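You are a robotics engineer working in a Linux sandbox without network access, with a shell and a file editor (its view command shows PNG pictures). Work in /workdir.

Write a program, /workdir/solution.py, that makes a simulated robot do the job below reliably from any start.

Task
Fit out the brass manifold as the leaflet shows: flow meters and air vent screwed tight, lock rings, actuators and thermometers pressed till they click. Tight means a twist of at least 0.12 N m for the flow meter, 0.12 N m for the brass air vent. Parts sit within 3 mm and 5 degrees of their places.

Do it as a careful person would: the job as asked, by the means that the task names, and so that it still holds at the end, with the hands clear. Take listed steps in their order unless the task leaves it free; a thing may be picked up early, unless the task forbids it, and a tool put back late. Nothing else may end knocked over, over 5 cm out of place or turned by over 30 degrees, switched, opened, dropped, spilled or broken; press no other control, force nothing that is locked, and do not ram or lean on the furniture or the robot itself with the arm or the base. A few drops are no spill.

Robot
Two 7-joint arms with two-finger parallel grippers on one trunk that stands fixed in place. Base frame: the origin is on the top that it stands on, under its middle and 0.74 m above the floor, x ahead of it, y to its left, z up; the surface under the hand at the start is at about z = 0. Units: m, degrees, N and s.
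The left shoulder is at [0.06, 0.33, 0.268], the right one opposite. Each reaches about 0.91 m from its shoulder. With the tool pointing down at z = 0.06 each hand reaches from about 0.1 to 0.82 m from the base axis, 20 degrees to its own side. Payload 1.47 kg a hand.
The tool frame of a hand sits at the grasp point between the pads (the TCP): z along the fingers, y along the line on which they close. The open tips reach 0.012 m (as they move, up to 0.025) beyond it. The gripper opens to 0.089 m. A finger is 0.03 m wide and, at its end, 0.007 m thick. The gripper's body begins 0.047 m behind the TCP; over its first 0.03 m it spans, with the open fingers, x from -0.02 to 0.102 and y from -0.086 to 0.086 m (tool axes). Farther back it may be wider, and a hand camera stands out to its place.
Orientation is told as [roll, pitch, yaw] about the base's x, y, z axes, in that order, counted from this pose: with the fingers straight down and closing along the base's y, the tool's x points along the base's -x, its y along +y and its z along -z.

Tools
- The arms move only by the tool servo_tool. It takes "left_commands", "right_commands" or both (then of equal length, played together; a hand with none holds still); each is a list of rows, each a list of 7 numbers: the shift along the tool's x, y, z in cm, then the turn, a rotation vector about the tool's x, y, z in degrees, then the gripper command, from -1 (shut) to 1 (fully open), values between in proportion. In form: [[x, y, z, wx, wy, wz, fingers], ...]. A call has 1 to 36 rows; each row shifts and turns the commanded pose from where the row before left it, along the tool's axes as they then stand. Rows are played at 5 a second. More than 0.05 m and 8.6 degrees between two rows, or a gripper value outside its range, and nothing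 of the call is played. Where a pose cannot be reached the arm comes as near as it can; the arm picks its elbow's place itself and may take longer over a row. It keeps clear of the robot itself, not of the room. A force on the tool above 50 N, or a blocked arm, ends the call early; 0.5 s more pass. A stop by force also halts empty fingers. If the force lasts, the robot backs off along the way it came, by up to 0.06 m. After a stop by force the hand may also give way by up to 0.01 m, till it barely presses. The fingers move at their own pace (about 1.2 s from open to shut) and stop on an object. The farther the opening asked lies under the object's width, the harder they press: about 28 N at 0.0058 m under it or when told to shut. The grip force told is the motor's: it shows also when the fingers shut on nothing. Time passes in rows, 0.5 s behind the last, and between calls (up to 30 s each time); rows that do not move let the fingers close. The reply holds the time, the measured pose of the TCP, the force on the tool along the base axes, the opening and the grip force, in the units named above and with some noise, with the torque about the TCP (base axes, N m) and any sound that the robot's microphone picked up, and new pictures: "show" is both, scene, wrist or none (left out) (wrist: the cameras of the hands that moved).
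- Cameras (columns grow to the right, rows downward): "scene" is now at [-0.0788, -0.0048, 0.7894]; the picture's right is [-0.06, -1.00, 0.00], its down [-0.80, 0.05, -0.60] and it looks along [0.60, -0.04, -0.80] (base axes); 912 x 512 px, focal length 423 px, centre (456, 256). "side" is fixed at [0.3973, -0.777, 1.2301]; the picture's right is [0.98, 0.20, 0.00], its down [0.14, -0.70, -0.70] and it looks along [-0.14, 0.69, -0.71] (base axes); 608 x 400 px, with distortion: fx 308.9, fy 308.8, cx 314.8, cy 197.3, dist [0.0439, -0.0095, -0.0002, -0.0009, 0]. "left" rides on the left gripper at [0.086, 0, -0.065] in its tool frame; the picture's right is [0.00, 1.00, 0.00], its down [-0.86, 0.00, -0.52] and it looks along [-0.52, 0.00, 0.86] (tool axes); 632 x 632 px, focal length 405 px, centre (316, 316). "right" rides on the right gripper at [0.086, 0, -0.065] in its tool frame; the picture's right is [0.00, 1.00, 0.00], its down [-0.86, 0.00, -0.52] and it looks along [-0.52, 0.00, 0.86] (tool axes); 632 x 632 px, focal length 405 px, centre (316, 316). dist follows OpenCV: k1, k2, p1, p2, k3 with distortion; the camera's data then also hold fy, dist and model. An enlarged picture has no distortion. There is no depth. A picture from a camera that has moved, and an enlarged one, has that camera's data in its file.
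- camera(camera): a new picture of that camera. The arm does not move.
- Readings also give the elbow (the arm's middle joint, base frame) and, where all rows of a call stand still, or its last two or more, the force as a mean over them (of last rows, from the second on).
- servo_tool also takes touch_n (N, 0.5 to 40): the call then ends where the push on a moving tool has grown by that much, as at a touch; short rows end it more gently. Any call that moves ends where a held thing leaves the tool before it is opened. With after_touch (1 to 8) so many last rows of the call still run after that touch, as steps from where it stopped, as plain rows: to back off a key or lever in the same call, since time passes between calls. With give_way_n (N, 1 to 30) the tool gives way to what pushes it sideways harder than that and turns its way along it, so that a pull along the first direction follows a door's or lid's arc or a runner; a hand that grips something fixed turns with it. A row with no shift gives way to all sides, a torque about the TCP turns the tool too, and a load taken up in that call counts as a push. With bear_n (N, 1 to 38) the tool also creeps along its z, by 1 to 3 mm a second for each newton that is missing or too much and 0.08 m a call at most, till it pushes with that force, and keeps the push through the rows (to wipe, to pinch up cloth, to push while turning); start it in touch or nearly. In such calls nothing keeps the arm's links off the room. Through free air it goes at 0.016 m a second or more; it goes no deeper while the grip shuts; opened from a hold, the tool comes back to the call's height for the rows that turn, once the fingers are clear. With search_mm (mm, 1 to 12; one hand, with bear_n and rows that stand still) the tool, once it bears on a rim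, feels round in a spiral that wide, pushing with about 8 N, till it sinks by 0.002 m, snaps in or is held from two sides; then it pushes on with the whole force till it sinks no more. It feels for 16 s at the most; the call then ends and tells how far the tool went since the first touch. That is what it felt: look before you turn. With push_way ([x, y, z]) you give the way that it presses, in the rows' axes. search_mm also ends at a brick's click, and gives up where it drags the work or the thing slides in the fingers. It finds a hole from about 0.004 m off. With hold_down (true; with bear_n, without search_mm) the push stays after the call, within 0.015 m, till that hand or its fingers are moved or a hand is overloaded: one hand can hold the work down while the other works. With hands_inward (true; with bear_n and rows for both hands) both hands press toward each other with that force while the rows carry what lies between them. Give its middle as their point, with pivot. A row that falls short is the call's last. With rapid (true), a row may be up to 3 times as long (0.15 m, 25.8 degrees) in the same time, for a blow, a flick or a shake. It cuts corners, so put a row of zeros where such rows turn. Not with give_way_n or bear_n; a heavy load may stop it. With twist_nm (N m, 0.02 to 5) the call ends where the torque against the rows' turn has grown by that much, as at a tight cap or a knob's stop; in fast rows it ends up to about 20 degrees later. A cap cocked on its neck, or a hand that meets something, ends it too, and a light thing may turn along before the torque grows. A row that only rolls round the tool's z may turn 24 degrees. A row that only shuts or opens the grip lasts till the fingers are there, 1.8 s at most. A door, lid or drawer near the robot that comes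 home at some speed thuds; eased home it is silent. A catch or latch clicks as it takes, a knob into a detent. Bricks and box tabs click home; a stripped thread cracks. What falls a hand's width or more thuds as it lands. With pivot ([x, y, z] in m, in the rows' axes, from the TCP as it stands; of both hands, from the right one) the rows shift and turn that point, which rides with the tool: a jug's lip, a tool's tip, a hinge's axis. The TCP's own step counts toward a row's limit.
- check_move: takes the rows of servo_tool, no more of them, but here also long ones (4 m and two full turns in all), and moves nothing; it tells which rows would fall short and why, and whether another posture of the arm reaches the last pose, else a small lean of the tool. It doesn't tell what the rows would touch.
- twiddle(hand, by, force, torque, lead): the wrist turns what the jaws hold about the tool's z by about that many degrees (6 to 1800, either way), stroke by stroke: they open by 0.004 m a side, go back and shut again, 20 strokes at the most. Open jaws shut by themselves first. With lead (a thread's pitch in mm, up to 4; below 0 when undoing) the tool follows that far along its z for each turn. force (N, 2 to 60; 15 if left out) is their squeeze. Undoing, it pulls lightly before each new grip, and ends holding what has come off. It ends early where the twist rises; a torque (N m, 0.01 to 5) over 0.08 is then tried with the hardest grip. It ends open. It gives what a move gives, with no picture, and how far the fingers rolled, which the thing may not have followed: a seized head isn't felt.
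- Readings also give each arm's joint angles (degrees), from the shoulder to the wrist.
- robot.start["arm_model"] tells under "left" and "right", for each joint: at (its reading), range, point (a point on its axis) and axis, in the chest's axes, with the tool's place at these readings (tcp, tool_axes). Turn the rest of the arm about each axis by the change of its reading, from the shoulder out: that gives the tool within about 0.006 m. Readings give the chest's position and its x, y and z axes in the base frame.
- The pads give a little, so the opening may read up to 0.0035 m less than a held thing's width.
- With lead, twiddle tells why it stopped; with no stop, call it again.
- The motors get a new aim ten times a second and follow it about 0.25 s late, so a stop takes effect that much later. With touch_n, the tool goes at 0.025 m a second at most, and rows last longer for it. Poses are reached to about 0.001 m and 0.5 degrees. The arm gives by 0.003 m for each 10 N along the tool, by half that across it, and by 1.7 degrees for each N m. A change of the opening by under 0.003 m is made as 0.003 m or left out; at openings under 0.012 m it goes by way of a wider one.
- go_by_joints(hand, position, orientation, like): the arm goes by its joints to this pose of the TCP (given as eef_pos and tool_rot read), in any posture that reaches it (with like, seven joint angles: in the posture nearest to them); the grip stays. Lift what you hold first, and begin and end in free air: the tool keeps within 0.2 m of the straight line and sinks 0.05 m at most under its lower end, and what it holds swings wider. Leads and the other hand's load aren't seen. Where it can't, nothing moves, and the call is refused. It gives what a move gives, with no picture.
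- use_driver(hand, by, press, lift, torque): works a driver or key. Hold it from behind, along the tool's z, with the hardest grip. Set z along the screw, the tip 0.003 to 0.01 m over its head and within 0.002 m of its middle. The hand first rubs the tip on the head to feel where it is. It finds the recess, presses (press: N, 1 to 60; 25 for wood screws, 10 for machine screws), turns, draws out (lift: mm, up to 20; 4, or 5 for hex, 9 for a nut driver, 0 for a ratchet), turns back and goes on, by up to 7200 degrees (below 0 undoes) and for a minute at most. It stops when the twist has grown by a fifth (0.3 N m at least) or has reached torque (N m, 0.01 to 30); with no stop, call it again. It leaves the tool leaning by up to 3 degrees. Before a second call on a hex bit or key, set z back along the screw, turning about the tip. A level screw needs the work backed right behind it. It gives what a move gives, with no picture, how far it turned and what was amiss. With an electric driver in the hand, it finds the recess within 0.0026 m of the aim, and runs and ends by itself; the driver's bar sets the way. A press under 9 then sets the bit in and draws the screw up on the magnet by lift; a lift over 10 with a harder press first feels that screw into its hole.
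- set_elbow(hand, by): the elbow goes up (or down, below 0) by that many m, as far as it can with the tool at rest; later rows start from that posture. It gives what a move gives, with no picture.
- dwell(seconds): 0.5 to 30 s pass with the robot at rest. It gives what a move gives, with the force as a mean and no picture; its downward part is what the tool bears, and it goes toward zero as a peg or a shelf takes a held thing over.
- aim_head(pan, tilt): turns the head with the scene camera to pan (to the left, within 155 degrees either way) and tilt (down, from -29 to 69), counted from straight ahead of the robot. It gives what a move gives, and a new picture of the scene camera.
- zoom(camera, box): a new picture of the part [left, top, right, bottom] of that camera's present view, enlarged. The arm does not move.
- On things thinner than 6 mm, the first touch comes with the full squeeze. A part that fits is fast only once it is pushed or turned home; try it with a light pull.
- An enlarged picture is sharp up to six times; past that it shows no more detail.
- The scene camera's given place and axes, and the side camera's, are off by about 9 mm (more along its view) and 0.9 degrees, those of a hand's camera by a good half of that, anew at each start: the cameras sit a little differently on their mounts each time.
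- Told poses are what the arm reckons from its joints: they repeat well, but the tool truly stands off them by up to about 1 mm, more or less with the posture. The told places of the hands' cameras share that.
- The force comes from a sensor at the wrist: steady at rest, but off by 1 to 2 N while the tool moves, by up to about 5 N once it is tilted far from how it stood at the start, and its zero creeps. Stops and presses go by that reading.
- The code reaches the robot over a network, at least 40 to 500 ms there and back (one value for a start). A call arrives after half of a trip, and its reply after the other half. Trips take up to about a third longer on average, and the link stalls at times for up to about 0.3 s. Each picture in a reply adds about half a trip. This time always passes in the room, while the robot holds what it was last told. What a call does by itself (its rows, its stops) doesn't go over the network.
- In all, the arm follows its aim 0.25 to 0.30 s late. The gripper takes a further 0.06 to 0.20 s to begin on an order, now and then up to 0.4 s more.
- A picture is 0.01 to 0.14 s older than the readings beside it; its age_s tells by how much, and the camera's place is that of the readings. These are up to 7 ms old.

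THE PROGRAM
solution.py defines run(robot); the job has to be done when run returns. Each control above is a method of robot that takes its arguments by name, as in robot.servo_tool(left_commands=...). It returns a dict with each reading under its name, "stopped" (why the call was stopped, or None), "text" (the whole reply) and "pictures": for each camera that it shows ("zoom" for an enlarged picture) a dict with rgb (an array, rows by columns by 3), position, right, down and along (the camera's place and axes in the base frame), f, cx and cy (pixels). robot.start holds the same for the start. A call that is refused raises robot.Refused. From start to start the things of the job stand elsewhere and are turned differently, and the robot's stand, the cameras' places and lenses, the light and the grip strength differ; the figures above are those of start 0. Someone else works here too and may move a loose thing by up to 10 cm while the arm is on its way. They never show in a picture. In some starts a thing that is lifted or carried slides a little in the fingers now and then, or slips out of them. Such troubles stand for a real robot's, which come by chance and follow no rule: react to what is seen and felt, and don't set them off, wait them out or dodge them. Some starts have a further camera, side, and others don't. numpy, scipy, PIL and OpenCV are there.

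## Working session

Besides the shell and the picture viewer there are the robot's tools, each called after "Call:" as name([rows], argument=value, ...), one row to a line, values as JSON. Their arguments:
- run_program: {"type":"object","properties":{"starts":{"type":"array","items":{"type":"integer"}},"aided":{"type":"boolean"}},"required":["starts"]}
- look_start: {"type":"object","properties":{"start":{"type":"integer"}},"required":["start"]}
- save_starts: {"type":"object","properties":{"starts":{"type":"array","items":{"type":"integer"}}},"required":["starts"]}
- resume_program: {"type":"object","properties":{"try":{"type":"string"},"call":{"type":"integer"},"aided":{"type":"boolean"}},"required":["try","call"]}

Start 0 reads:
t: 0.0
left_eef_pos: [0.3651, 0.1404, 0.3368]
left_tool_rot: [-0.1, 0.0, -0.1]
left_wrist_force: [0.0, 0.0, 0.0]
left_moment: [0.0, 0.0, 0.0]
left_grip_width: 0.0889
left_gripper_force: 0.0
left_joint angles: [61.4, -25.7, -23.2, 121.6, -9.9, 82.4, -138.5]
left_elbow: [0.0381, 0.4131, 0.5529]
right_eef_pos: [0.3568, -0.1595, 0.3832]
right_tool_rot: [0.1, -0.1, 0.1]
right_wrist_force: [0.0, 0.0, 0.0]
right_moment: [0.0, 0.0, 0.0]
right_grip_width: 0.0889
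right_gripper_force: 0.0
right_joint angles: [65.2, -28.9, -25.3, 115.4, -11.9, 91.0, -137.6]
right_elbow: [0.0379, -0.43, 0.5479]
chest position: [-0.0001, 0.0001, 0.2678]
chest axes: [[1.0, 0.0, 0.0], [0.0, 1.0, 0.0], [0.0, 0.0, 1.0]]
head pan, tilt: [-3.4, 53.4]
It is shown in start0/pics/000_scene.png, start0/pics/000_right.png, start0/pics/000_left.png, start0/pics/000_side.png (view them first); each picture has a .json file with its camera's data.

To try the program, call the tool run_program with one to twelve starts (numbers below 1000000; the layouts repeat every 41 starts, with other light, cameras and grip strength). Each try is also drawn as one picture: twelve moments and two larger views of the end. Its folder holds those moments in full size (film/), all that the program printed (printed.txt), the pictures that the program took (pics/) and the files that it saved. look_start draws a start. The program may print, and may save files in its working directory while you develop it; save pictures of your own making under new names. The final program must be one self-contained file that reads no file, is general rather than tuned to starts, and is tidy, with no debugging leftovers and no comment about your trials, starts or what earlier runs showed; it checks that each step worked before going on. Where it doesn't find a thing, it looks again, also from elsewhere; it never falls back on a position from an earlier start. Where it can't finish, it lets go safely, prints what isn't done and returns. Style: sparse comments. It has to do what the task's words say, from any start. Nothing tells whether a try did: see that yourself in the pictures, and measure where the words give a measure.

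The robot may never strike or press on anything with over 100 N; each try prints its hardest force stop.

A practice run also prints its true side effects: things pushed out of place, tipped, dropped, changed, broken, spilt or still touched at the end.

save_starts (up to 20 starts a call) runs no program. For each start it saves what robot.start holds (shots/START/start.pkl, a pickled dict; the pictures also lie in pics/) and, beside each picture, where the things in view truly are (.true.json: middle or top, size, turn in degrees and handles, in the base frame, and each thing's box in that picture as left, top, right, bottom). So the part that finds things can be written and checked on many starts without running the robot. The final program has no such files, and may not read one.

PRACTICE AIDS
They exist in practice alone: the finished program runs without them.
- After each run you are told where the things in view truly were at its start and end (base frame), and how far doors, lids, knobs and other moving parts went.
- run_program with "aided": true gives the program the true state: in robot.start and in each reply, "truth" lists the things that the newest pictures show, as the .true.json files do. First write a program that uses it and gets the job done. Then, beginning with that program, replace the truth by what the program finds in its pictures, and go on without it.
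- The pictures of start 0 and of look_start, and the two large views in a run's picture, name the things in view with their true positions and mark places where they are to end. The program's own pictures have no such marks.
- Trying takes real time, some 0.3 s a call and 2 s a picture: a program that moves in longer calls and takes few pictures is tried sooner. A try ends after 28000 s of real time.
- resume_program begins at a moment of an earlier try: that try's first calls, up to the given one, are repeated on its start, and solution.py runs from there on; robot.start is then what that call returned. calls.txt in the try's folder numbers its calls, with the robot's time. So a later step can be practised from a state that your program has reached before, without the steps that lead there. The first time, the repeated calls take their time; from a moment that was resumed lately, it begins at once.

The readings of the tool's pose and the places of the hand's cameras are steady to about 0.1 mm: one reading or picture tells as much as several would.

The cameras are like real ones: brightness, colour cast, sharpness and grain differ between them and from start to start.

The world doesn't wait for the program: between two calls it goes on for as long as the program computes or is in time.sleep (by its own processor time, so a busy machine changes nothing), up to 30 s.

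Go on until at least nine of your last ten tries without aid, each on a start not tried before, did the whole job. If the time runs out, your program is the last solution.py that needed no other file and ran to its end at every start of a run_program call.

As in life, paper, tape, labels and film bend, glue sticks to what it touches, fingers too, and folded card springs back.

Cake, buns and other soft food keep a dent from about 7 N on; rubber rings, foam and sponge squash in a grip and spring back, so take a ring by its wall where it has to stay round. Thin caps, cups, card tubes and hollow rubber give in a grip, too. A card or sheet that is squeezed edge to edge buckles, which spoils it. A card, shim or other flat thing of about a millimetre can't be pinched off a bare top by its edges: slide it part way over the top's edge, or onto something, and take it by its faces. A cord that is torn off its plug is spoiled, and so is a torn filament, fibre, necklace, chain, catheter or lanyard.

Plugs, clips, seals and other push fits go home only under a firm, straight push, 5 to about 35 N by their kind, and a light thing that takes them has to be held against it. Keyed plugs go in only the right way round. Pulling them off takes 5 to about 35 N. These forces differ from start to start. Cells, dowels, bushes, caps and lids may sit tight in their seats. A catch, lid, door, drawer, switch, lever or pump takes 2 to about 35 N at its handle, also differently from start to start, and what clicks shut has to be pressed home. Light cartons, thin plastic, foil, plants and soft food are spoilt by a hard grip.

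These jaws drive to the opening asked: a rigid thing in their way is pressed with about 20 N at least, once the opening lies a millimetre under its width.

```bash
cd /workdir; ls -laR . | head -50; cat start0/pics/*.json; nproc; free -g; python3 -c "import cv2, numpy, scipy; print(cv2.__version__, numpy.__version__, scipy.__version__)"
```

```text
.:
total 16
drwxr-xr-x  4 agent agent 4096 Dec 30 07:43 .
drwxr-xr-x 22 root  root  4096 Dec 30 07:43 ..
drwxr-xr-x  2 agent agent 4096 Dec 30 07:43 pics
drwxr-xr-x  3 agent agent 4096 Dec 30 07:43 start0

./pics:
total 8
drwxr-xr-x 2 agent agent 4096 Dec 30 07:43 .
drwxr-xr-x 4 agent agent 4096 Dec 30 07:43 ..

./start0:
total 12
drwxr-xr-x 3 agent agent 4096 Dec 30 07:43 .
drwxr-xr-x 4 agent agent 4096 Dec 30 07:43 ..
drwxr-xr-x 2 agent agent 4096 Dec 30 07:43 pics

./start0/pics:
total 2216
drwxr-xr-x 2 agent agent   4096 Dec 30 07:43 .
drwxr-xr-x 3 agent agent   4096 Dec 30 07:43 ..
-rw-r--r-- 1 agent agent    196 Jan  1  1970 000_left.json
-rw-r--r-- 1 agent agent 574172 Jan  1  1970 000_left.png
-rw-r--r-- 1 agent agent    196 Jan  1  1970 000_right.json
-rw-r--r-- 1 agent agent 607826 Jan  1  1970 000_right.png
-rw-r--r-- 1 agent agent    201 Jan  1  1970 000_scene.json
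-rw-r--r-- 1 agent agent 676427 Jan  1  1970 000_scene.png
-rw-r--r-- 1 agent agent    275 Jan  1  1970 000_side.json
-rw-r--r-- 1 agent agent 373049 Jan  1  1970 000_side.png
{"position": [0.2789, 0.1405, 0.4019], "right": [0.0014, 1.0, -0.0005], "down": [0.8552, -0.0009, 0.5183], "along": [0.5183, -0.0011, -0.8552], "f": 404.9, "cx": 316.0, "cy": 316.0, "age_s": 0.02}{"position": [0.2708, -0.1605, 0.4479], "right": [-0.0017, 1.0, 0.0021], "down": [0.8549, 0.0004, 0.5188], "along": [0.5188, 0.0027, -0.8549], "f": 404.9, "cx": 316.0, "cy": 316.0, "age_s": 0.022}{"position": [-0.0788, -0.0048, 0.7894], "right": [-0.0596, -0.9982, 0.0], "down": [-0.8013, 0.0478, -0.5963], "along": [0.5953, -0.0355, -0.8027], "f": 422.8, "cx": 456.0, "cy": 256.0, "age_s": 0.041}{"position": [0.3973, -0.777, 1.2301], "right": [0.9803, 0.1973, 0.0], "down": [0.1405, -0.698, -0.7022], "along": [-0.1386, 0.6884, -0.712], "f": 308.9, "cx": 314.8, "cy": 197.3, "fy": 308.8, "dist": [0.0439, -0.0095, -0.0002, -0.0009, 0], "model": "radial", "age_s": 0.044}2
               total        used        free      shared  buff/cache   available
Mem:               3           0           3           0           0           3
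Swap:              0           0           0
4.12.0 2.3.5 1.16.1
```

View /workdir/start0/pics/000_scene.png

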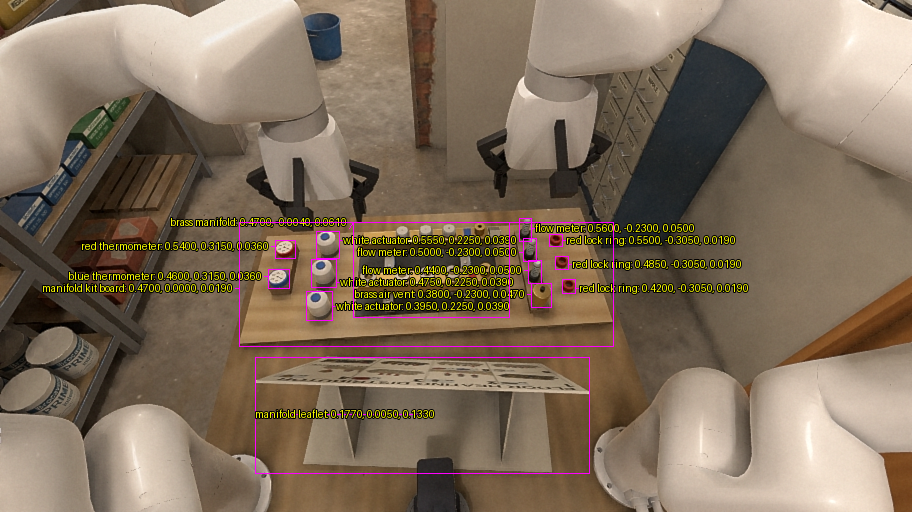

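View /workdir/start0/pics/000_right.png

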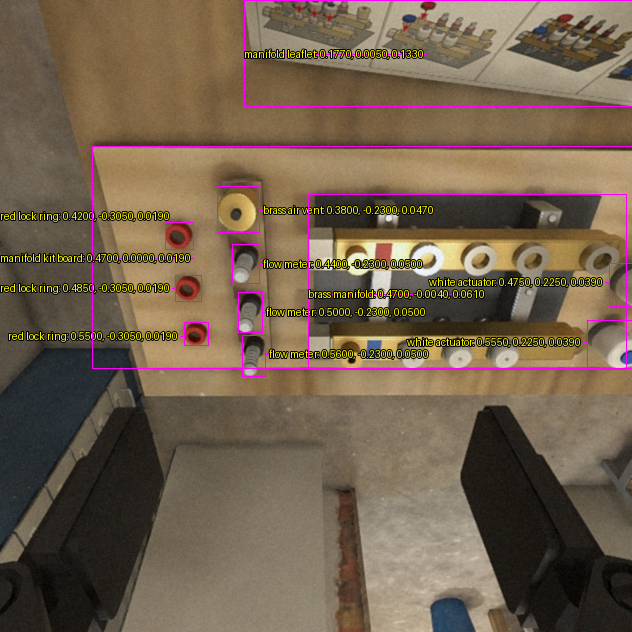

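View /workdir/start0/pics/000_left.png

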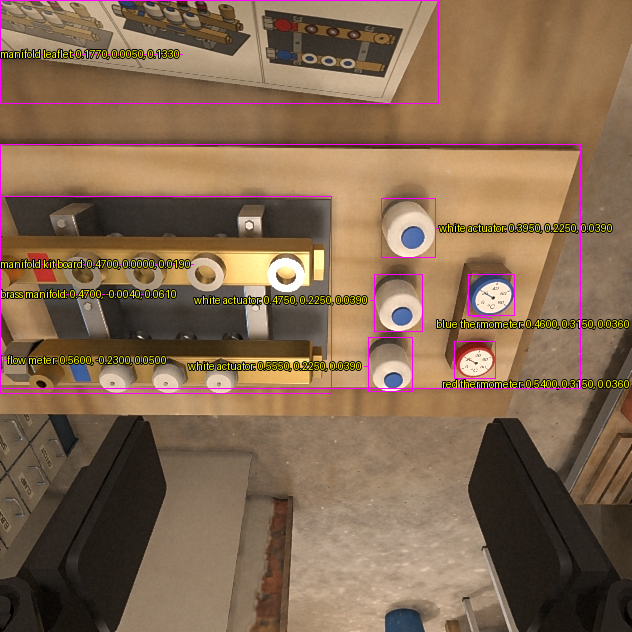

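View /workdir/start0/pics/000_side.png

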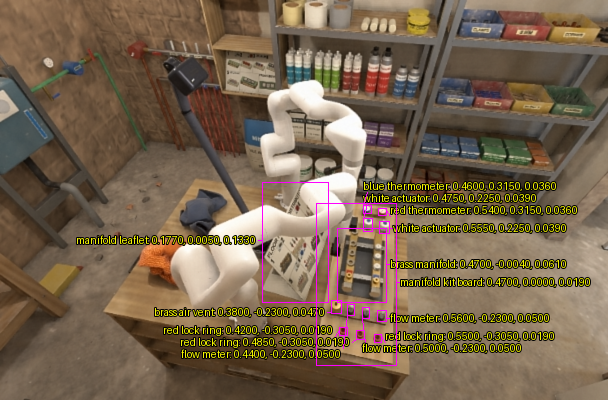

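Call:
save_starts(starts=[0,1,2,3,4,5,6,7,8,9,10,11,12,13,14,15,16,17,18,19])

```text
shots/0: start.pkl, pics/000_scene.true.json, pics/000_right.true.json, pics/000_left.true.json, pics/000_side.true.json
shots/1: start.pkl, pics/000_scene.true.json, pics/000_right.true.json, pics/000_left.true.json, pics/000_side.true.json
shots/2: start.pkl, pics/000_scene.true.json, pics/000_right.true.json, pics/000_left.true.json, pics/000_side.true.json
shots/3: start.pkl, pics/000_scene.true.json, pics/000_right.true.json, pics/000_left.true.json, pics/000_side.true.json
shots/4: start.pkl, pics/000_scene.true.json, pics/000_right.true.json, pics/000_left.true.json, pics/000_side.true.json
shots/5: start.pkl, pics/000_scene.true.json, pics/000_right.true.json, pics/000_left.true.json, pics/000_side.true.json
shots/6: start.pkl, pics/000_scene.true.json, pics/000_right.true.json, pics/000_left.true.json, pics/000_side.true.json
shots/7: start.pkl, pics/000_scene.true.json, pics/000_right.true.json, pics/000_left.true.json, pics/000_side.true.json
shots/8: start.pkl, pics/000_scene.true.json, pics/000_right.true.json, pics/000_left.true.json, pics/000_side.true.json
shots/9: start.pkl, pics/000_scene.true.json, pics/000_right.true.json, pics/000_left.true.json, pics/000_side.true.json
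shots/10: start.pkl, pics/000_scene.true.json, pics/000_right.true.json, pics/000_left.true.json, pics/000_side.true.json
shots/11: start.pkl, pics/000_scene.true.json, pics/000_right.true.json, pics/000_left.true.json, pics/000_side.true.json
shots/12: start.pkl, pics/000_scene.true.json, pics/000_right.true.json, pics/000_left.true.json, pics/000_side.true.json
shots/13: start.pkl, pics/000_scene.true.json, pics/000_right.true.json, pics/000_left.true.json, pics/000_side.true.json
shots/14: start.pkl, pics/000_scene.true.json, pics/000_right.true.json, pics/000_left.true.json, pics/000_side.true.json
shots/15: start.pkl, pics/000_scene.true.json, pics/000_right.true.json, pics/000_left.true.json, pics/000_side.true.json
shots/16: start.pkl, pics/000_scene.true.json, pics/000_right.true.json, pics/000_left.true.json, pics/000_side.true.json
start 17: the simulator could not run this start; take another
shots/18: start.pkl, pics/000_scene.true.json, pics/000_right.true.json, pics/000_left.true.json, pics/000_side.true.json
shots/19: start.pkl, pics/000_scene.true.json, pics/000_right.true.json, pics/000_left.true.json, pics/000_side.true.json
```

```bash
cd /workdir; ls shots/0 shots/0/pics; cat shots/0/pics/000_scene.true.json | python3 -m json.tool | head -150; python3 -c "
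import pickle
d=pickle.load(open('shots/0/start.pkl','rb'))
for k,v in d.items():
    if k!='pictures': print(k, v)
    else: print({kk:{a:(b if a!='rgb' else b.shape) for a,b in vv.items()} for kk,vv in v.items()})
"
```

```text
shots/0:
pics
start.pkl

shots/0/pics:
000_left.json
000_left.png
000_left.true.json
000_right.json
000_right.png
000_right.true.json
000_scene.json
000_scene.png
000_scene.true.json
000_side.json
000_side.png
000_side.true.json
{
    "time_s": 0.0,
    "things": [
        {
            "name": "red lock ring",
            "centre": [
                0.55,
                -0.305,
                0.019
            ],
            "size": [
                0.027,
                0.027,
                0.014
            ],
            "yaw": 90.0,
            "tilt": 0,
            "foot_top_z": [
                0.012,
                0.026
            ],
            "box": [
                549,
                234,
                562,
                246
            ]
        },
        {
            "name": "flow meter",
            "centre": [
                0.56,
                -0.23,
                0.05
            ],
            "size": [
                0.026,
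                0.026,
                0.069
            ],
            "yaw": 90.0,
            "tilt": 0,
            "foot_top_z": [
                0.015,
                0.084
            ],
            "box": [
                519,
                218,
                531,
                241
            ]
        },
        {
            "name": "flow meter",
            "centre": [
                0.5,
                -0.23,
                0.05
            ],
            "size": [
                0.026,
                0.026,
                0.069
            ],
            "yaw": 90.0,
            "tilt": 0,
            "foot_top_z": [
                0.015,
                0.084
            ],
            "box": [
                523,
                238,
                536,
                261
            ]
        },
        {
            "name": "white actuator",
            "centre": [
                0.395,
                0.225,
                0.039
            ],
            "size": [
                0.043,
                0.043,
                0.054
            ],
            "yaw": 90.0,
            "tilt": 0,
            "foot_top_z": [
                0.012,
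                0.066
            ],
            "box": [
                306,
                291,
                332,
                320
            ]
        },
        {
            "name": "red lock ring",
            "centre": [
                0.485,
                -0.305,
                0.019
            ],
            "size": [
                0.027,
                0.027,
                0.014
            ],
            "yaw": 90.0,
            "tilt": 0,
            "foot_top_z": [
                0.012,
                0.026
            ],
            "box": [
                555,
                256,
                568,
                269
            ]
        },
        {
            "name": "red lock ring",
            "centre": [
                0.42,
                -0.305,
                0.019
            ],
            "size": [
                0.027,
                0.027,
                0.014
            ],
            "yaw": 90.0,
            "tilt": 0,
            "foot_top_z": [
                0.012,
                0.026
            ],
            "box": [
                562,
                279,
                575,
stopped None
text t: 0.0
left_eef_pos: [0.3651, 0.1404, 0.3368]
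left_tool_rot: [-0.1, 0.0, -0.1]
left_wrist_force: [0.0, 0.0, 0.0]
left_moment: [0.0, 0.0, 0.0]
left_grip_width: 0.0889
left_gripper_force: 0.0
left_joint angles: [61.4, -25.7, -23.2, 121.6, -9.9, 82.4, -138.5]
left_elbow: [0.0381, 0.4131, 0.5529]
right_eef_pos: [0.3568, -0.1595, 0.3832]
right_tool_rot: [0.1, -0.1, 0.1]
right_wrist_force: [0.0, 0.0, 0.0]
right_moment: [0.0, 0.0, 0.0]
right_grip_width: 0.0889
right_gripper_force: 0.0
right_joint angles: [65.2, -28.9, -25.3, 115.4, -11.9, 91.0, -137.6]
right_elbow: [0.0379, -0.43, 0.5479]
chest position: [-0.0001, 0.0001, 0.2678]
chest axes: [[1.0, 0.0, 0.0], [0.0, 1.0, 0.0], [0.0, 0.0, 1.0]]
head pan, tilt: [-3.4, 53.4]
t 0.0
left_eef_pos [0.3651, 0.1404, 0.3368]
left_tool_rot [-0.1, 0.0, -0.1]
left_wrist_force [0.0, 0.0, 0.0]
left_moment [0.0, 0.0, 0.0]
left_grip_width 0.0889
left_gripper_force 0.0
left_joint angles [61.4, -25.7, -23.2, 121.6, -9.9, 82.4, -138.5]
left_elbow [0.0381, 0.4131, 0.5529]
right_eef_pos [0.3568, -0.1595, 0.3832]
right_tool_rot [0.1, -0.1, 0.1]
right_wrist_force [0.0, 0.0, 0.0]
right_moment [0.0, 0.0, 0.0]
right_grip_width 0.0889
right_gripper_force 0.0
right_joint angles [65.2, -28.9, -25.3, 115.4, -11.9, 91.0, -137.6]
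right_elbow [0.0379, -0.43, 0.5479]
chest position [-0.0001, 0.0001, 0.2678]
chest axes [[1.0, 0.0, 0.0], [0.0, 1.0, 0.0], [0.0, 0.0, 1.0]]
head pan, tilt [-3.4, 53.4]
{'scene': {'position': array([-0.0788, -0.0048,  0.7894]), 'right': array([-0.0596, -0.9982,  0.    ]), 'down': array([-0.8013,  0.0478, -0.5963]), 'along': array([ 0.5953, -0.0355, -0.8027]), 'f': 422.8, 'cx': 456.0, 'cy': 256.0, 'age_s': 0.041, 'rgb': (512, 912, 3)}, 'right': {'position': array([ 0.2708, -0.1605,  0.4479]), 'right': array([-0.0017,  1.    ,  0.0021]), 'down': array([8.549e-01, 4.000e-04, 5.188e-01]), 'along': array([ 0.5188,  0.0027, -0.8549]), 'f': 404.9, 'cx': 316.0, 'cy': 316.0, 'age_s': 0.022, 'rgb': (632, 632, 3)}, 'left': {'position': array([0.2789, 0.1405, 0.4019]), 'right': array([ 1.4e-03,  1.0e+00, -5.0e-04]), 'down': array([ 0.8552, -0.0009,  0.5183]), 'along': array([ 0.5183, -0.0011, -0.8552]), 'f': 404.9, 'cx': 316.0, 'cy': 316.0, 'age_s': 0.02, 'rgb': (632, 632, 3)}, 'side': {'position': array([ 0.3973, -0.777 ,  1.2301]), 'right': array([0.9803, 0.1973, 0.    ]), 'down': array([ 0.1405, -0.698 , -0.7022]), 'along': array([-0.1386,  0.6884, -0.712 ]), 'f': 308.9, 'cx': 314.8, 'cy': 197.3, 'fy': 308.8, 'dist': array([ 0.0439, -0.0095, -0.0002, -0.0009,  0.    ]), 'model': 'radial', 'age_s': 0.044, 'rgb': (400, 608, 3)}}
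arm_model {'left': {'at': [61.36, -25.73, -23.15, 121.55, -9.89, 82.4, -138.47], 'range': [[-175.0, 175.0], [-116.0, 118.0], [-175.0, 175.0], [-3.0, 181.0], [-175.0, 175.0], [-95.0, 178.0], [-175.0, 175.0]], 'point': [[0.06, 0.33, 0.0], [0.06, 0.33, 0.0], [-0.001, 0.4417, 0.264], [0.038, 0.4134, 0.2849], [0.3082, 0.1912, 0.3157], [0.3082, 0.1912, 0.3157], [0.3651, 0.1407, 0.2188]], 'axis': [[0.0, 0.0, -1.0], [0.8777, 0.4793, 0.0], [0.2081, -0.3811, -0.9008], [0.6372, 0.7515, -0.1707], [-0.7412, 0.6583, 0.1311], [0.664, 0.7477, -0.0004], [-0.0006, 0.001, 1.0]], 'slides': [False, False, False, False, False, False, False], 'tcp': [0.3652, 0.1405, 0.069], 'tool_axes': [[-1.0, 0.0013, -0.0006], [0.0013, 1.0, -0.001], [0.0006, -0.001, -1.0]]}, 'right': {'at': [65.21, -28.87, -25.25, 115.39, -11.86, 90.98, -137.56], 'range': [[-175.0, 175.0], [-116.0, 118.0], [-175.0, 175.0], [-3.0, 181.0], [-175.0, 175.0], [-95.0, 178.0], [-175.0, 175.0]], 'point': [[0.06, -0.33, 0.0], [0.06, -0.33, 0.0], [0.0007, -0.4584, 0.2566], [0.0384, -0.4301, 0.2795], [0.3005, -0.2113, 0.3619], [0.3005, -0.2113, 0.3619], [0.3566, -0.1598, 0.265]], 'axis': [[0.0, 0.0, 1.0], [-0.9078, 0.4194, 0.0], [-0.2025, -0.4384, 0.8757], [-0.6644, 0.7184, 0.206], [0.7367, 0.6759, 0.019], [-0.676, 0.7369, 0.0006], [0.001, 0.0017, -1.0]], 'slides': [False, False, False, False, False, False, False], 'tcp': [0.3567, -0.1595, 0.1152], 'tool_axes': [[-1.0, -0.0017, -0.001], [-0.0017, 1.0, 0.0017], [0.001, 0.0017, -1.0]]}}
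```

```bash
cd /workdir; python3 -c "
import json,glob,pickle
for s in [0,1,2,3,4,5]:
    th={}
    for f in glob.glob(f'shots/{s}/pics/*.true.json'):
        d=json.load(open(f))
        for t in d['things']:
            th[(t['name'],tuple(t['centre']))]=t
        other={k:v for k,v in d.items() if k!='things'}
    print('---',s,other)
    for k in sorted(th):
        t=dict(th[k]); t.pop('box',None); print(t)
"
```

```text
--- 0 {'time_s': 0.0}
{'name': 'blue thermometer', 'centre': [0.46, 0.315, 0.036], 'size': [0.041, 0.041, 0.032], 'yaw': 90.0, 'tilt': 0, 'foot_top_z': [0.02, 0.052]}
{'name': 'brass air vent', 'centre': [0.38, -0.23, 0.047], 'size': [0.038, 0.038, 0.063], 'yaw': 90.0, 'tilt': 0, 'foot_top_z': [0.015, 0.078]}
{'name': 'brass manifold', 'centre': [0.47, -0.004, 0.061], 'size': [0.317, 0.19, 0.097], 'yaw': 90.0, 'tilt': 0, 'foot_top_z': [0.012, 0.109]}
{'name': 'flow meter', 'centre': [0.44, -0.23, 0.05], 'size': [0.026, 0.026, 0.069], 'yaw': 90.0, 'tilt': 0, 'foot_top_z': [0.015, 0.084]}
{'name': 'flow meter', 'centre': [0.5, -0.23, 0.05], 'size': [0.026, 0.026, 0.069], 'yaw': 90.0, 'tilt': 0, 'foot_top_z': [0.015, 0.084]}
{'name': 'flow meter', 'centre': [0.56, -0.23, 0.05], 'size': [0.026, 0.026, 0.069], 'yaw': 90.0, 'tilt': 0, 'foot_top_z': [0.015, 0.084]}
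{'name': 'manifold kit board', 'centre': [0.47, 0.0, 0.019], 'size': [0.76, 0.28, 0.038], 'yaw': 90.0, 'tilt': 0, 'foot_top_z': [0.0, 0.038]}
{'name': 'manifold leaflet', 'centre': [0.177, 0.005, 0.133], 'size': [0.42, 0.193, 0.265], 'yaw': 84.0, 'tilt': 0, 'foot_top_z': [0.0, 0.265]}
{'name': 'red lock ring', 'centre': [0.42, -0.305, 0.019], 'size': [0.027, 0.027, 0.014], 'yaw': 90.0, 'tilt': 0, 'foot_top_z': [0.012, 0.026]}
{'name': 'red lock ring', 'centre': [0.485, -0.305, 0.019], 'size': [0.027, 0.027, 0.014], 'yaw': 90.0, 'tilt': 0, 'foot_top_z': [0.012, 0.026]}
{'name': 'red lock ring', 'centre': [0.55, -0.305, 0.019], 'size': [0.027, 0.027, 0.014], 'yaw': 90.0, 'tilt': 0, 'foot_top_z': [0.012, 0.026]}
{'name': 'red thermometer', 'centre': [0.54, 0.315, 0.036], 'size': [0.041, 0.041, 0.032], 'yaw': 90.0, 'tilt': 0, 'foot_top_z': [0.02, 0.052]}
{'name': 'white actuator', 'centre': [0.395, 0.225, 0.039], 'size': [0.043, 0.043, 0.054], 'yaw': 90.0, 'tilt': 0, 'foot_top_z': [0.012, 0.066]}
{'name': 'white actuator', 'centre': [0.475, 0.225, 0.039], 'size': [0.043, 0.043, 0.054], 'yaw': 90.0, 'tilt': 0, 'foot_top_z': [0.012, 0.066]}
{'name': 'white actuator', 'centre': [0.555, 0.225, 0.039], 'size': [0.043, 0.043, 0.054], 'yaw': 90.0, 'tilt': 0, 'foot_top_z': [0.012, 0.066]}
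--- 1 {'time_s': 0.0}
{'name': 'blue thermometer', 'centre': [0.56, 0.315, 0.036], 'size': [0.041, 0.041, 0.032], 'yaw': 90.0, 'tilt': 0, 'foot_top_z': [0.02, 0.052]}
{'name': 'brass air vent', 'centre': [0.48, -0.23, 0.047], 'size': [0.038, 0.038, 0.063], 'yaw': 90.0, 'tilt': 0, 'foot_top_z': [0.015, 0.078]}
{'name': 'brass manifold', 'centre': [0.57, -0.003, 0.061], 'size': [0.317, 0.19, 0.097], 'yaw': 90.0, 'tilt': 0, 'foot_top_z': [0.012, 0.109]}
{'name': 'flow meter', 'centre': [0.54, -0.23, 0.05], 'size': [0.026, 0.026, 0.069], 'yaw': 90.0, 'tilt': 0, 'foot_top_z': [0.015, 0.084]}
{'name': 'flow meter', 'centre': [0.6, -0.23, 0.05], 'size': [0.026, 0.026, 0.069], 'yaw': 90.0, 'tilt': 0, 'foot_top_z': [0.015, 0.084]}
{'name': 'flow meter', 'centre': [0.66, -0.23, 0.05], 'size': [0.026, 0.026, 0.069], 'yaw': 90.0, 'tilt': 0, 'foot_top_z': [0.015, 0.084]}
{'name': 'manifold kit board', 'centre': [0.57, 0.0, 0.019], 'size': [0.76, 0.28, 0.038], 'yaw': 90.0, 'tilt': 0, 'foot_top_z': [0.0, 0.038]}
{'name': 'manifold leaflet', 'centre': [0.247, -0.038, 0.133], 'size': [0.42, 0.193, 0.265], 'yaw': 83.0, 'tilt': 0, 'foot_top_z': [0.0, 0.265]}
{'name': 'red lock ring', 'centre': [0.52, -0.305, 0.019], 'size': [0.027, 0.027, 0.014], 'yaw': 90.0, 'tilt': 0, 'foot_top_z': [0.012, 0.026]}
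{'name': 'red lock ring', 'centre': [0.585, -0.305, 0.019], 'size': [0.027, 0.027, 0.014], 'yaw': 90.0, 'tilt': 0, 'foot_top_z': [0.012, 0.026]}
{'name': 'red lock ring', 'centre': [0.65, -0.305, 0.019], 'size': [0.027, 0.027, 0.014], 'yaw': 90.0, 'tilt': 0, 'foot_top_z': [0.012, 0.026]}
{'name': 'red thermometer', 'centre': [0.64, 0.315, 0.036], 'size': [0.041, 0.041, 0.032], 'yaw': 90.0, 'tilt': 0, 'foot_top_z': [0.02, 0.052]}
{'name': 'white actuator', 'centre': [0.495, 0.225, 0.039], 'size': [0.043, 0.043, 0.054], 'yaw': 90.0, 'tilt': 0, 'foot_top_z': [0.012, 0.066]}
{'name': 'white actuator', 'centre': [0.575, 0.225, 0.039], 'size': [0.043, 0.043, 0.054], 'yaw': 90.0, 'tilt': 0, 'foot_top_z': [0.012, 0.066]}
{'name': 'white actuator', 'centre': [0.655, 0.225, 0.039], 'size': [0.043, 0.043, 0.054], 'yaw': 90.0, 'tilt': 0, 'foot_top_z': [0.012, 0.066]}
--- 2 {'time_s': 0.0}
{'name': 'blue thermometer', 'centre': [0.56, 0.315, 0.036], 'size': [0.041, 0.041, 0.032], 'yaw': 90.0, 'tilt': 0, 'foot_top_z': [0.02, 0.052]}
{'name': 'brass air vent', 'centre': [0.48, -0.23, 0.047], 'size': [0.038, 0.038, 0.063], 'yaw': 90.0, 'tilt': 0, 'foot_top_z': [0.015, 0.078]}
{'name': 'brass manifold', 'centre': [0.57, -0.004, 0.061], 'size': [0.317, 0.19, 0.097], 'yaw': 90.0, 'tilt': 0, 'foot_top_z': [0.012, 0.109]}
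{'name': 'flow meter', 'centre': [0.54, -0.23, 0.05], 'size': [0.026, 0.026, 0.069], 'yaw': 90.0, 'tilt': 0, 'foot_top_z': [0.015, 0.084]}
{'name': 'flow meter', 'centre': [0.6, -0.23, 0.05], 'size': [0.026, 0.026, 0.069], 'yaw': 90.0, 'tilt': 0, 'foot_top_z': [0.015, 0.084]}
{'name': 'flow meter', 'centre': [0.66, -0.23, 0.05], 'size': [0.026, 0.026, 0.069], 'yaw': 90.0, 'tilt': 0, 'foot_top_z': [0.015, 0.084]}
{'name': 'manifold kit board', 'centre': [0.57, 0.0, 0.019], 'size': [0.76, 0.28, 0.038], 'yaw': 90.0, 'tilt': 0, 'foot_top_z': [0.0, 0.038]}
{'name': 'manifold leaflet', 'centre': [0.252, 0.007, 0.133], 'size': [0.42, 0.193, 0.265], 'yaw': 100.0, 'tilt': 0, 'foot_top_z': [0.0, 0.265]}
{'name': 'red lock ring', 'centre': [0.52, -0.305, 0.019], 'size': [0.027, 0.027, 0.014], 'yaw': 90.0, 'tilt': 0, 'foot_top_z': [0.012, 0.026]}
{'name': 'red lock ring', 'centre': [0.585, -0.305, 0.019], 'size': [0.027, 0.027, 0.014], 'yaw': 90.0, 'tilt': 0, 'foot_top_z': [0.012, 0.026]}
{'name': 'red lock ring', 'centre': [0.65, -0.305, 0.019], 'size': [0.027, 0.027, 0.014], 'yaw': 90.0, 'tilt': 0, 'foot_top_z': [0.012, 0.026]}
{'name': 'red thermometer', 'centre': [0.64, 0.315, 0.036], 'size': [0.041, 0.041, 0.032], 'yaw': 90.0, 'tilt': 0, 'foot_top_z': [0.02, 0.052]}
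{'name': 'white actuator', 'centre': [0.495, 0.225, 0.039], 'size': [0.043, 0.043, 0.054], 'yaw': 90.0, 'tilt': 0, 'foot_top_z': [0.012, 0.066]}
{'name': 'white actuator', 'centre': [0.575, 0.225, 0.039], 'size': [0.043, 0.043, 0.054], 'yaw': 90.0, 'tilt': 0, 'foot_top_z': [0.012, 0.066]}
{'name': 'white actuator', 'centre': [0.655, 0.225, 0.039], 'size': [0.043, 0.043, 0.054], 'yaw': 90.0, 'tilt': 0, 'foot_top_z': [0.012, 0.066]}
--- 3 {'time_s': 0.0}
{'name': 'blue thermometer', 'centre': [0.46, 0.315, 0.036], 'size': [0.041, 0.041, 0.032], 'yaw': 90.0, 'tilt': 0, 'foot_top_z': [0.02, 0.052]}
{'name': 'brass air vent', 'centre': [0.38, -0.23, 0.047], 'size': [0.038, 0.038, 0.063], 'yaw': 90.0, 'tilt': 0, 'foot_top_z': [0.015, 0.078]}
{'name': 'brass manifold', 'centre': [0.47, -0.004, 0.061], 'size': [0.317, 0.19, 0.097], 'yaw': 90.0, 'tilt': 0, 'foot_top_z': [0.012, 0.109]}
{'name': 'flow meter', 'centre': [0.44, -0.23, 0.05], 'size': [0.026, 0.026, 0.069], 'yaw': 90.0, 'tilt': 0, 'foot_top_z': [0.015, 0.084]}
{'name': 'flow meter', 'centre': [0.5, -0.23, 0.05], 'size': [0.026, 0.026, 0.069], 'yaw': 90.0, 'tilt': 0, 'foot_top_z': [0.015, 0.084]}
{'name': 'flow meter', 'centre': [0.56, -0.23, 0.05], 'size': [0.026, 0.026, 0.069], 'yaw': 90.0, 'tilt': 0, 'foot_top_z': [0.015, 0.084]}
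{'name': 'manifold kit board', 'centre': [0.47, 0.0, 0.019], 'size': [0.76, 0.28, 0.038], 'yaw': 90.0, 'tilt': 0, 'foot_top_z': [0.0, 0.038]}
{'name': 'manifold leaflet', 'centre': [0.196, -0.041, 0.133], 'size': [0.42, 0.193, 0.265], 'yaw': 84.0, 'tilt': 0, 'foot_top_z': [0.0, 0.265]}
{'name': 'red lock ring', 'centre': [0.42, -0.305, 0.019], 'size': [0.027, 0.027, 0.014], 'yaw': 90.0, 'tilt': 0, 'foot_top_z': [0.012, 0.026]}
{'name': 'red lock ring', 'centre': [0.485, -0.305, 0.019], 'size': [0.027, 0.027, 0.014], 'yaw': 90.0, 'tilt': 0, 'foot_top_z': [0.012, 0.026]}
{'name': 'red lock ring', 'centre': [0.55, -0.305, 0.019], 'size': [0.027, 0.027, 0.014], 'yaw': 90.0, 'tilt': 0, 'foot_top_z': [0.012, 0.026]}
{'name': 'red thermometer', 'centre': [0.54, 0.315, 0.036], 'size': [0.041, 0.041, 0.032], 'yaw': 90.0, 'tilt': 0, 'foot_top_z': [0.02, 0.052]}
{'name': 'white actuator', 'centre': [0.395, 0.225, 0.039], 'size': [0.043, 0.043, 0.054], 'yaw': 90.0, 'tilt': 0, 'foot_top_z': [0.012, 0.066]}
{'name': 'white actuator', 'centre': [0.475, 0.225, 0.039], 'size': [0.043, 0.043, 0.054], 'yaw': 90.0, 'tilt': 0, 'foot_top_z': [0.012, 0.066]}
{'name': 'white actuator', 'centre': [0.555, 0.225, 0.039], 'size': [0.043, 0.043, 0.054], 'yaw': 90.0, 'tilt': 0, 'foot_top_z': [0.012, 0.066]}
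--- 4 {'time_s': 0.0}
{'name': 'blue thermometer', 'centre': [0.56, 0.315, 0.036], 'size': [0.041, 0.041, 0.032], 'yaw': 90.0, 'tilt': 0, 'foot_top_z': [0.02, 0.052]}
{'name': 'brass air vent', 'centre': [0.48, -0.23, 0.047], 'size': [0.038, 0.038, 0.063], 'yaw': 90.0, 'tilt': 0, 'foot_top_z': [0.015, 0.078]}
{'name': 'brass manifold', 'centre': [0.57, -0.004, 0.061], 'size': [0.317, 0.19, 0.097], 'yaw': 90.0, 'tilt': 0, 'foot_top_z': [0.012, 0.109]}
{'name': 'flow meter', 'centre': [0.54, -0.23, 0.05], 'size': [0.026, 0.026, 0.069], 'yaw': 90.0, 'tilt': 0, 'foot_top_z': [0.015, 0.084]}
{'name': 'flow meter', 'centre': [0.6, -0.23, 0.05], 'size': [0.026, 0.026, 0.069], 'yaw': 90.0, 'tilt': 0, 'foot_top_z': [0.015, 0.084]}
{'name': 'flow meter', 'centre': [0.66, -0.23, 0.05], 'size': [0.026, 0.026, 0.069], 'yaw': 90.0, 'tilt': 0, 'foot_top_z': [0.015, 0.084]}
{'name': 'manifold kit board', 'centre': [0.57, 0.0, 0.019], 'size': [0.76, 0.28, 0.038], 'yaw': 90.0, 'tilt': 0, 'foot_top_z': [0.0, 0.038]}
{'name': 'manifold leaflet', 'centre': [0.274, 0.011, 0.133], 'size': [0.42, 0.193, 0.265], 'yaw': 82.0, 'tilt': 0, 'foot_top_z': [0.0, 0.265]}
{'name': 'red lock ring', 'centre': [0.52, -0.305, 0.019], 'size': [0.027, 0.027, 0.014], 'yaw': 90.0, 'tilt': 0, 'foot_top_z': [0.012, 0.026]}
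{'name': 'red lock ring', 'centre': [0.585, -0.305, 0.019], 'size': [0.027, 0.027, 0.014], 'yaw': 90.0, 'tilt': 0, 'foot_top_z': [0.012, 0.026]}
{'name': 'red lock ring', 'centre': [0.65, -0.305, 0.019], 'size': [0.027, 0.027, 0.014], 'yaw': 90.0, 'tilt': 0, 'foot_top_z': [0.012, 0.026]}
{'name': 'red thermometer', 'centre': [0.64, 0.315, 0.036], 'size': [0.041, 0.041, 0.032], 'yaw': 90.0, 'tilt': 0, 'foot_top_z': [0.02, 0.052]}
{'name': 'white actuator', 'centre': [0.495, 0.225, 0.039], 'size': [0.043, 0.043, 0.054], 'yaw': 90.0, 'tilt': 0, 'foot_top_z': [0.012, 0.066]}
{'name': 'white actuator', 'centre': [0.575, 0.225, 0.039], 'size': [0.043, 0.043, 0.054], 'yaw': 90.0, 'tilt': 0, 'foot_top_z': [0.012, 0.066]}
{'name': 'white actuator', 'centre': [0.655, 0.225, 0.039], 'size': [0.043, 0.043, 0.054], 'yaw': 90.0, 'tilt': 0, 'foot_top_z': [0.012, 0.066]}
--- 5 {'time_s': 0.0}
{'name': 'blue thermometer', 'centre': [0.46, 0.315, 0.036], 'size': [0.041, 0.041, 0.032], 'yaw': 90.0, 'tilt': 0, 'foot_top_z': [0.02, 0.052]}
{'name': 'brass air vent', 'centre': [0.38, -0.23, 0.047], 'size': [0.038, 0.038, 0.063], 'yaw': 90.0, 'tilt': 0, 'foot_top_z': [0.015, 0.078]}
{'name': 'brass manifold', 'centre': [0.47, -0.004, 0.061], 'size': [0.317, 0.19, 0.097], 'yaw': 90.0, 'tilt': 0, 'foot_top_z': [0.012, 0.109]}
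{'name': 'flow meter', 'centre': [0.44, -0.23, 0.05], 'size': [0.026, 0.026, 0.069], 'yaw': 90.0, 'tilt': 0, 'foot_top_z': [0.015, 0.084]}
{'name': 'flow meter', 'centre': [0.5, -0.23, 0.05], 'size': [0.026, 0.026, 0.069], 'yaw': 90.0, 'tilt': 0, 'foot_top_z': [0.015, 0.084]}
{'name': 'flow meter', 'centre': [0.56, -0.23, 0.05], 'size': [0.026, 0.026, 0.069], 'yaw': 90.0, 'tilt': 0, 'foot_top_z': [0.015, 0.084]}
{'name': 'manifold kit board', 'centre': [0.47, 0.0, 0.019], 'size': [0.76, 0.28, 0.038], 'yaw': 90.0, 'tilt': 0, 'foot_top_z': [0.0, 0.038]}
{'name': 'manifold leaflet', 'centre': [0.211, 0.084, 0.133], 'size': [0.42, 0.193, 0.265], 'yaw': 90.0, 'tilt': 0, 'foot_top_z': [0.0, 0.265]}
{'name': 'red lock ring', 'centre': [0.42, -0.305, 0.019], 'size': [0.027, 0.027, 0.014], 'yaw': 90.0, 'tilt': 0, 'foot_top_z': [0.012, 0.026]}
{'name': 'red lock ring', 'centre': [0.485, -0.305, 0.019], 'size': [0.027, 0.027, 0.014], 'yaw': 90.0, 'tilt': 0, 'foot_top_z': [0.012, 0.026]}
{'name': 'red lock ring', 'centre': [0.55, -0.305, 0.019], 'size': [0.027, 0.027, 0.014], 'yaw': 90.0, 'tilt': 0, 'foot_top_z': [0.012, 0.026]}
{'name': 'red thermometer', 'centre': [0.54, 0.315, 0.036], 'size': [0.041, 0.041, 0.032], 'yaw': 90.0, 'tilt': 0, 'foot_top_z': [0.02, 0.052]}
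{'name': 'white actuator', 'centre': [0.395, 0.225, 0.039], 'size': [0.043, 0.043, 0.054], 'yaw': 90.0, 'tilt': 0, 'foot_top_z': [0.012, 0.066]}
{'name': 'white actuator', 'centre': [0.475, 0.225, 0.039], 'size': [0.043, 0.043, 0.054], 'yaw': 90.0, 'tilt': 0, 'foot_top_z': [0.012, 0.066]}
{'name': 'white actuator', 'centre': [0.555, 0.225, 0.039], 'size': [0.043, 0.043, 0.054], 'yaw': 90.0, 'tilt': 0, 'foot_top_z': [0.012, 0.066]}
```

```bash
cd /workdir; mkdir -p v; python3 -c "
import cv2,numpy as np,os
ims=[]
for s in [0,1,2,3,4,5,6,7,8,9,10,11]:
    im=cv2.imread(f'shots/{s}/pics/000_scene.png')[130:430,180:730]
    cv2.putText(im,str(s),(5,25),0,1,(0,255,0),2)
    ims.append(im)
cv2.imwrite('v/a.png',np.vstack([np.hstack(ims[i:i+3]) for i in range(0,12,3)]))
"
```

```text
(no output)
```

View /workdir/v/a.png

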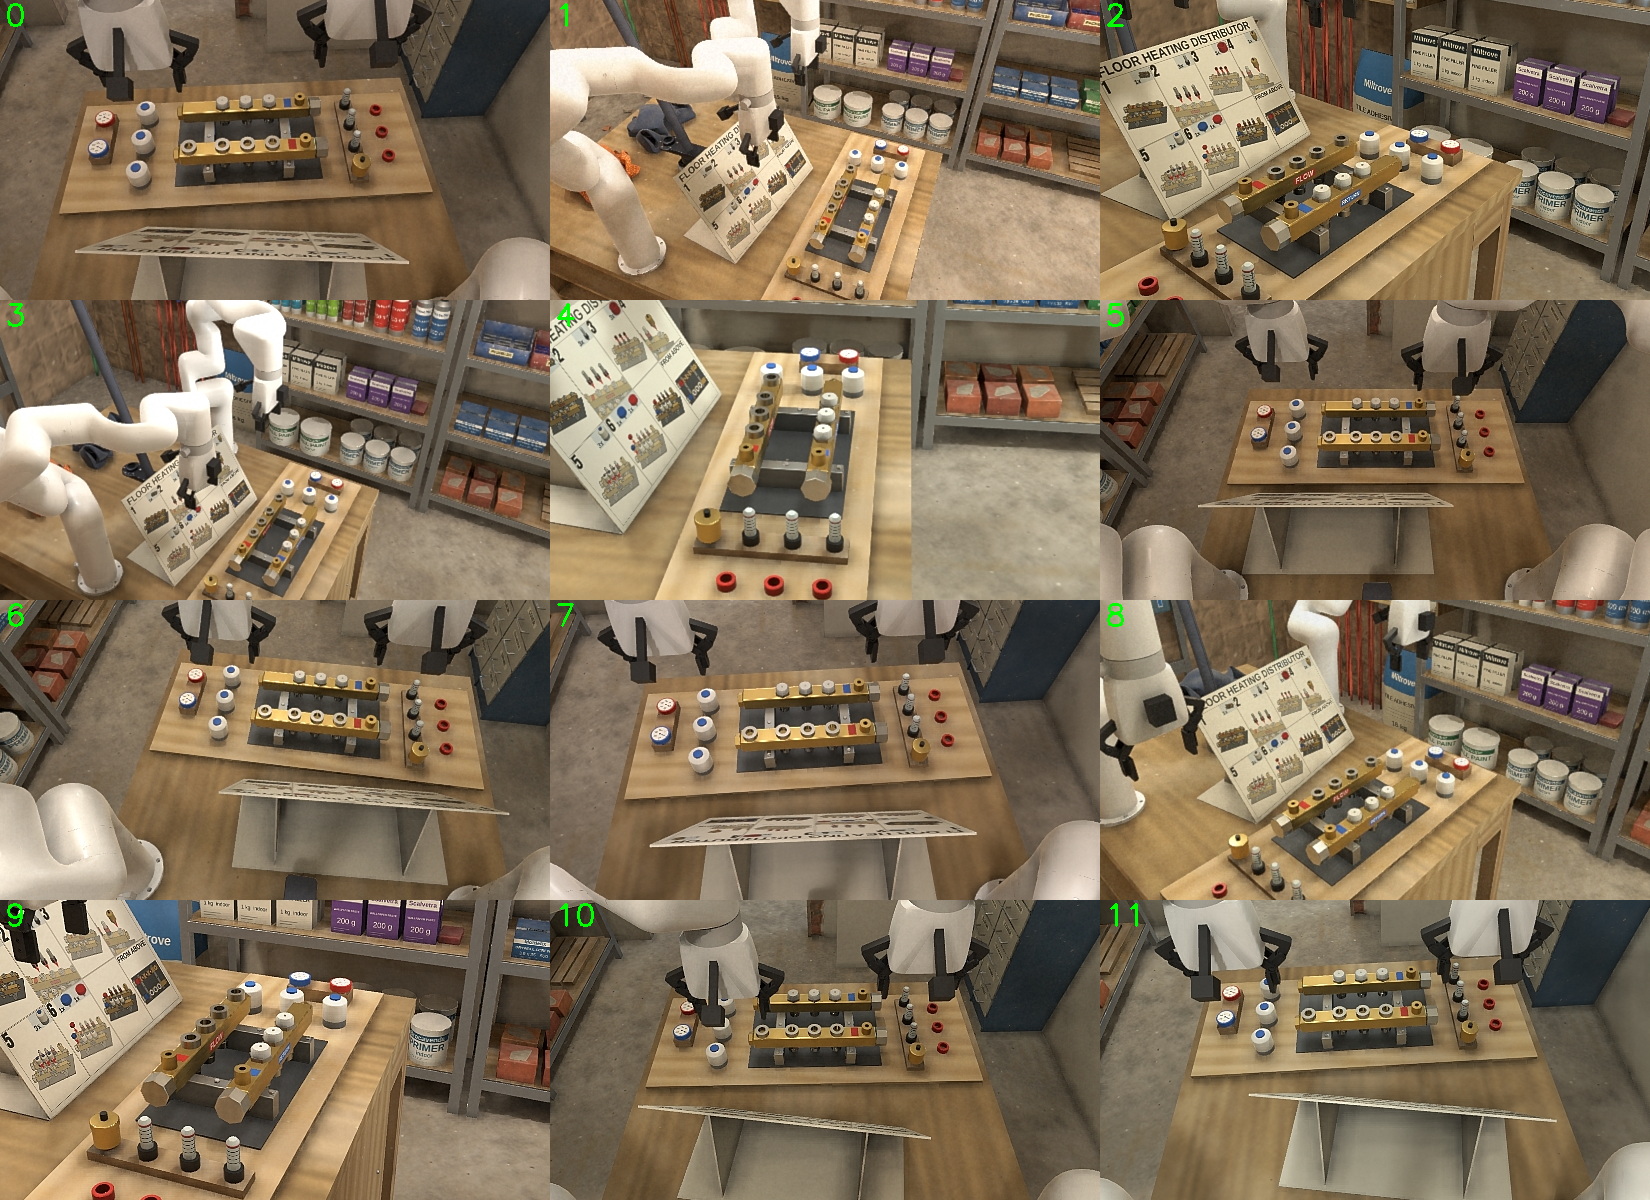

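Call:
save_starts(starts=[20,21,22,23,24,25,26,27,28,29,30,31,32,33,34,35,36,37,38,39])

```text
shots/20: start.pkl, pics/000_scene.true.json, pics/000_right.true.json, pics/000_left.true.json
shots/21: start.pkl, pics/000_scene.true.json, pics/000_right.true.json, pics/000_left.true.json, pics/000_side.true.json
shots/22: start.pkl, pics/000_scene.true.json, pics/000_right.true.json, pics/000_left.true.json, pics/000_side.true.json
shots/23: start.pkl, pics/000_scene.true.json, pics/000_right.true.json, pics/000_left.true.json, pics/000_side.true.json
shots/24: start.pkl, pics/000_scene.true.json, pics/000_right.true.json, pics/000_left.true.json, pics/000_side.true.json
shots/25: start.pkl, pics/000_scene.true.json, pics/000_right.true.json, pics/000_left.true.json, pics/000_side.true.json
shots/26: start.pkl, pics/000_scene.true.json, pics/000_right.true.json, pics/000_left.true.json, pics/000_side.true.json
shots/27: start.pkl, pics/000_scene.true.json, pics/000_right.true.json, pics/000_left.true.json, pics/000_side.true.json
shots/28: start.pkl, pics/000_scene.true.json, pics/000_right.true.json, pics/000_left.true.json, pics/000_side.true.json
shots/29: start.pkl, pics/000_scene.true.json, pics/000_right.true.json, pics/000_left.true.json, pics/000_side.true.json
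shots/30: start.pkl, pics/000_scene.true.json, pics/000_right.true.json, pics/000_left.true.json, pics/000_side.true.json
shots/31: start.pkl, pics/000_scene.true.json, pics/000_right.true.json, pics/000_left.true.json, pics/000_side.true.json
shots/32: start.pkl, pics/000_scene.true.json, pics/000_right.true.json, pics/000_left.true.json, pics/000_side.true.json
shots/33: start.pkl, pics/000_scene.true.json, pics/000_right.true.json, pics/000_left.true.json, pics/000_side.true.json
shots/34: start.pkl, pics/000_scene.true.json, pics/000_right.true.json, pics/000_left.true.json, pics/000_side.true.json
shots/35: start.pkl, pics/000_scene.true.json, pics/000_right.true.json, pics/000_left.true.json, pics/000_side.true.json
shots/36: start.pkl, pics/000_scene.true.json, pics/000_right.true.json, pics/000_left.true.json, pics/000_side.true.json
shots/37: start.pkl, pics/000_scene.true.json, pics/000_right.true.json, pics/000_left.true.json, pics/000_side.true.json
shots/38: start.pkl, pics/000_scene.true.json, pics/000_right.true.json, pics/000_left.true.json, pics/000_side.true.json
shots/39: start.pkl, pics/000_scene.true.json, pics/000_right.true.json, pics/000_left.true.json, pics/000_side.true.json
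```

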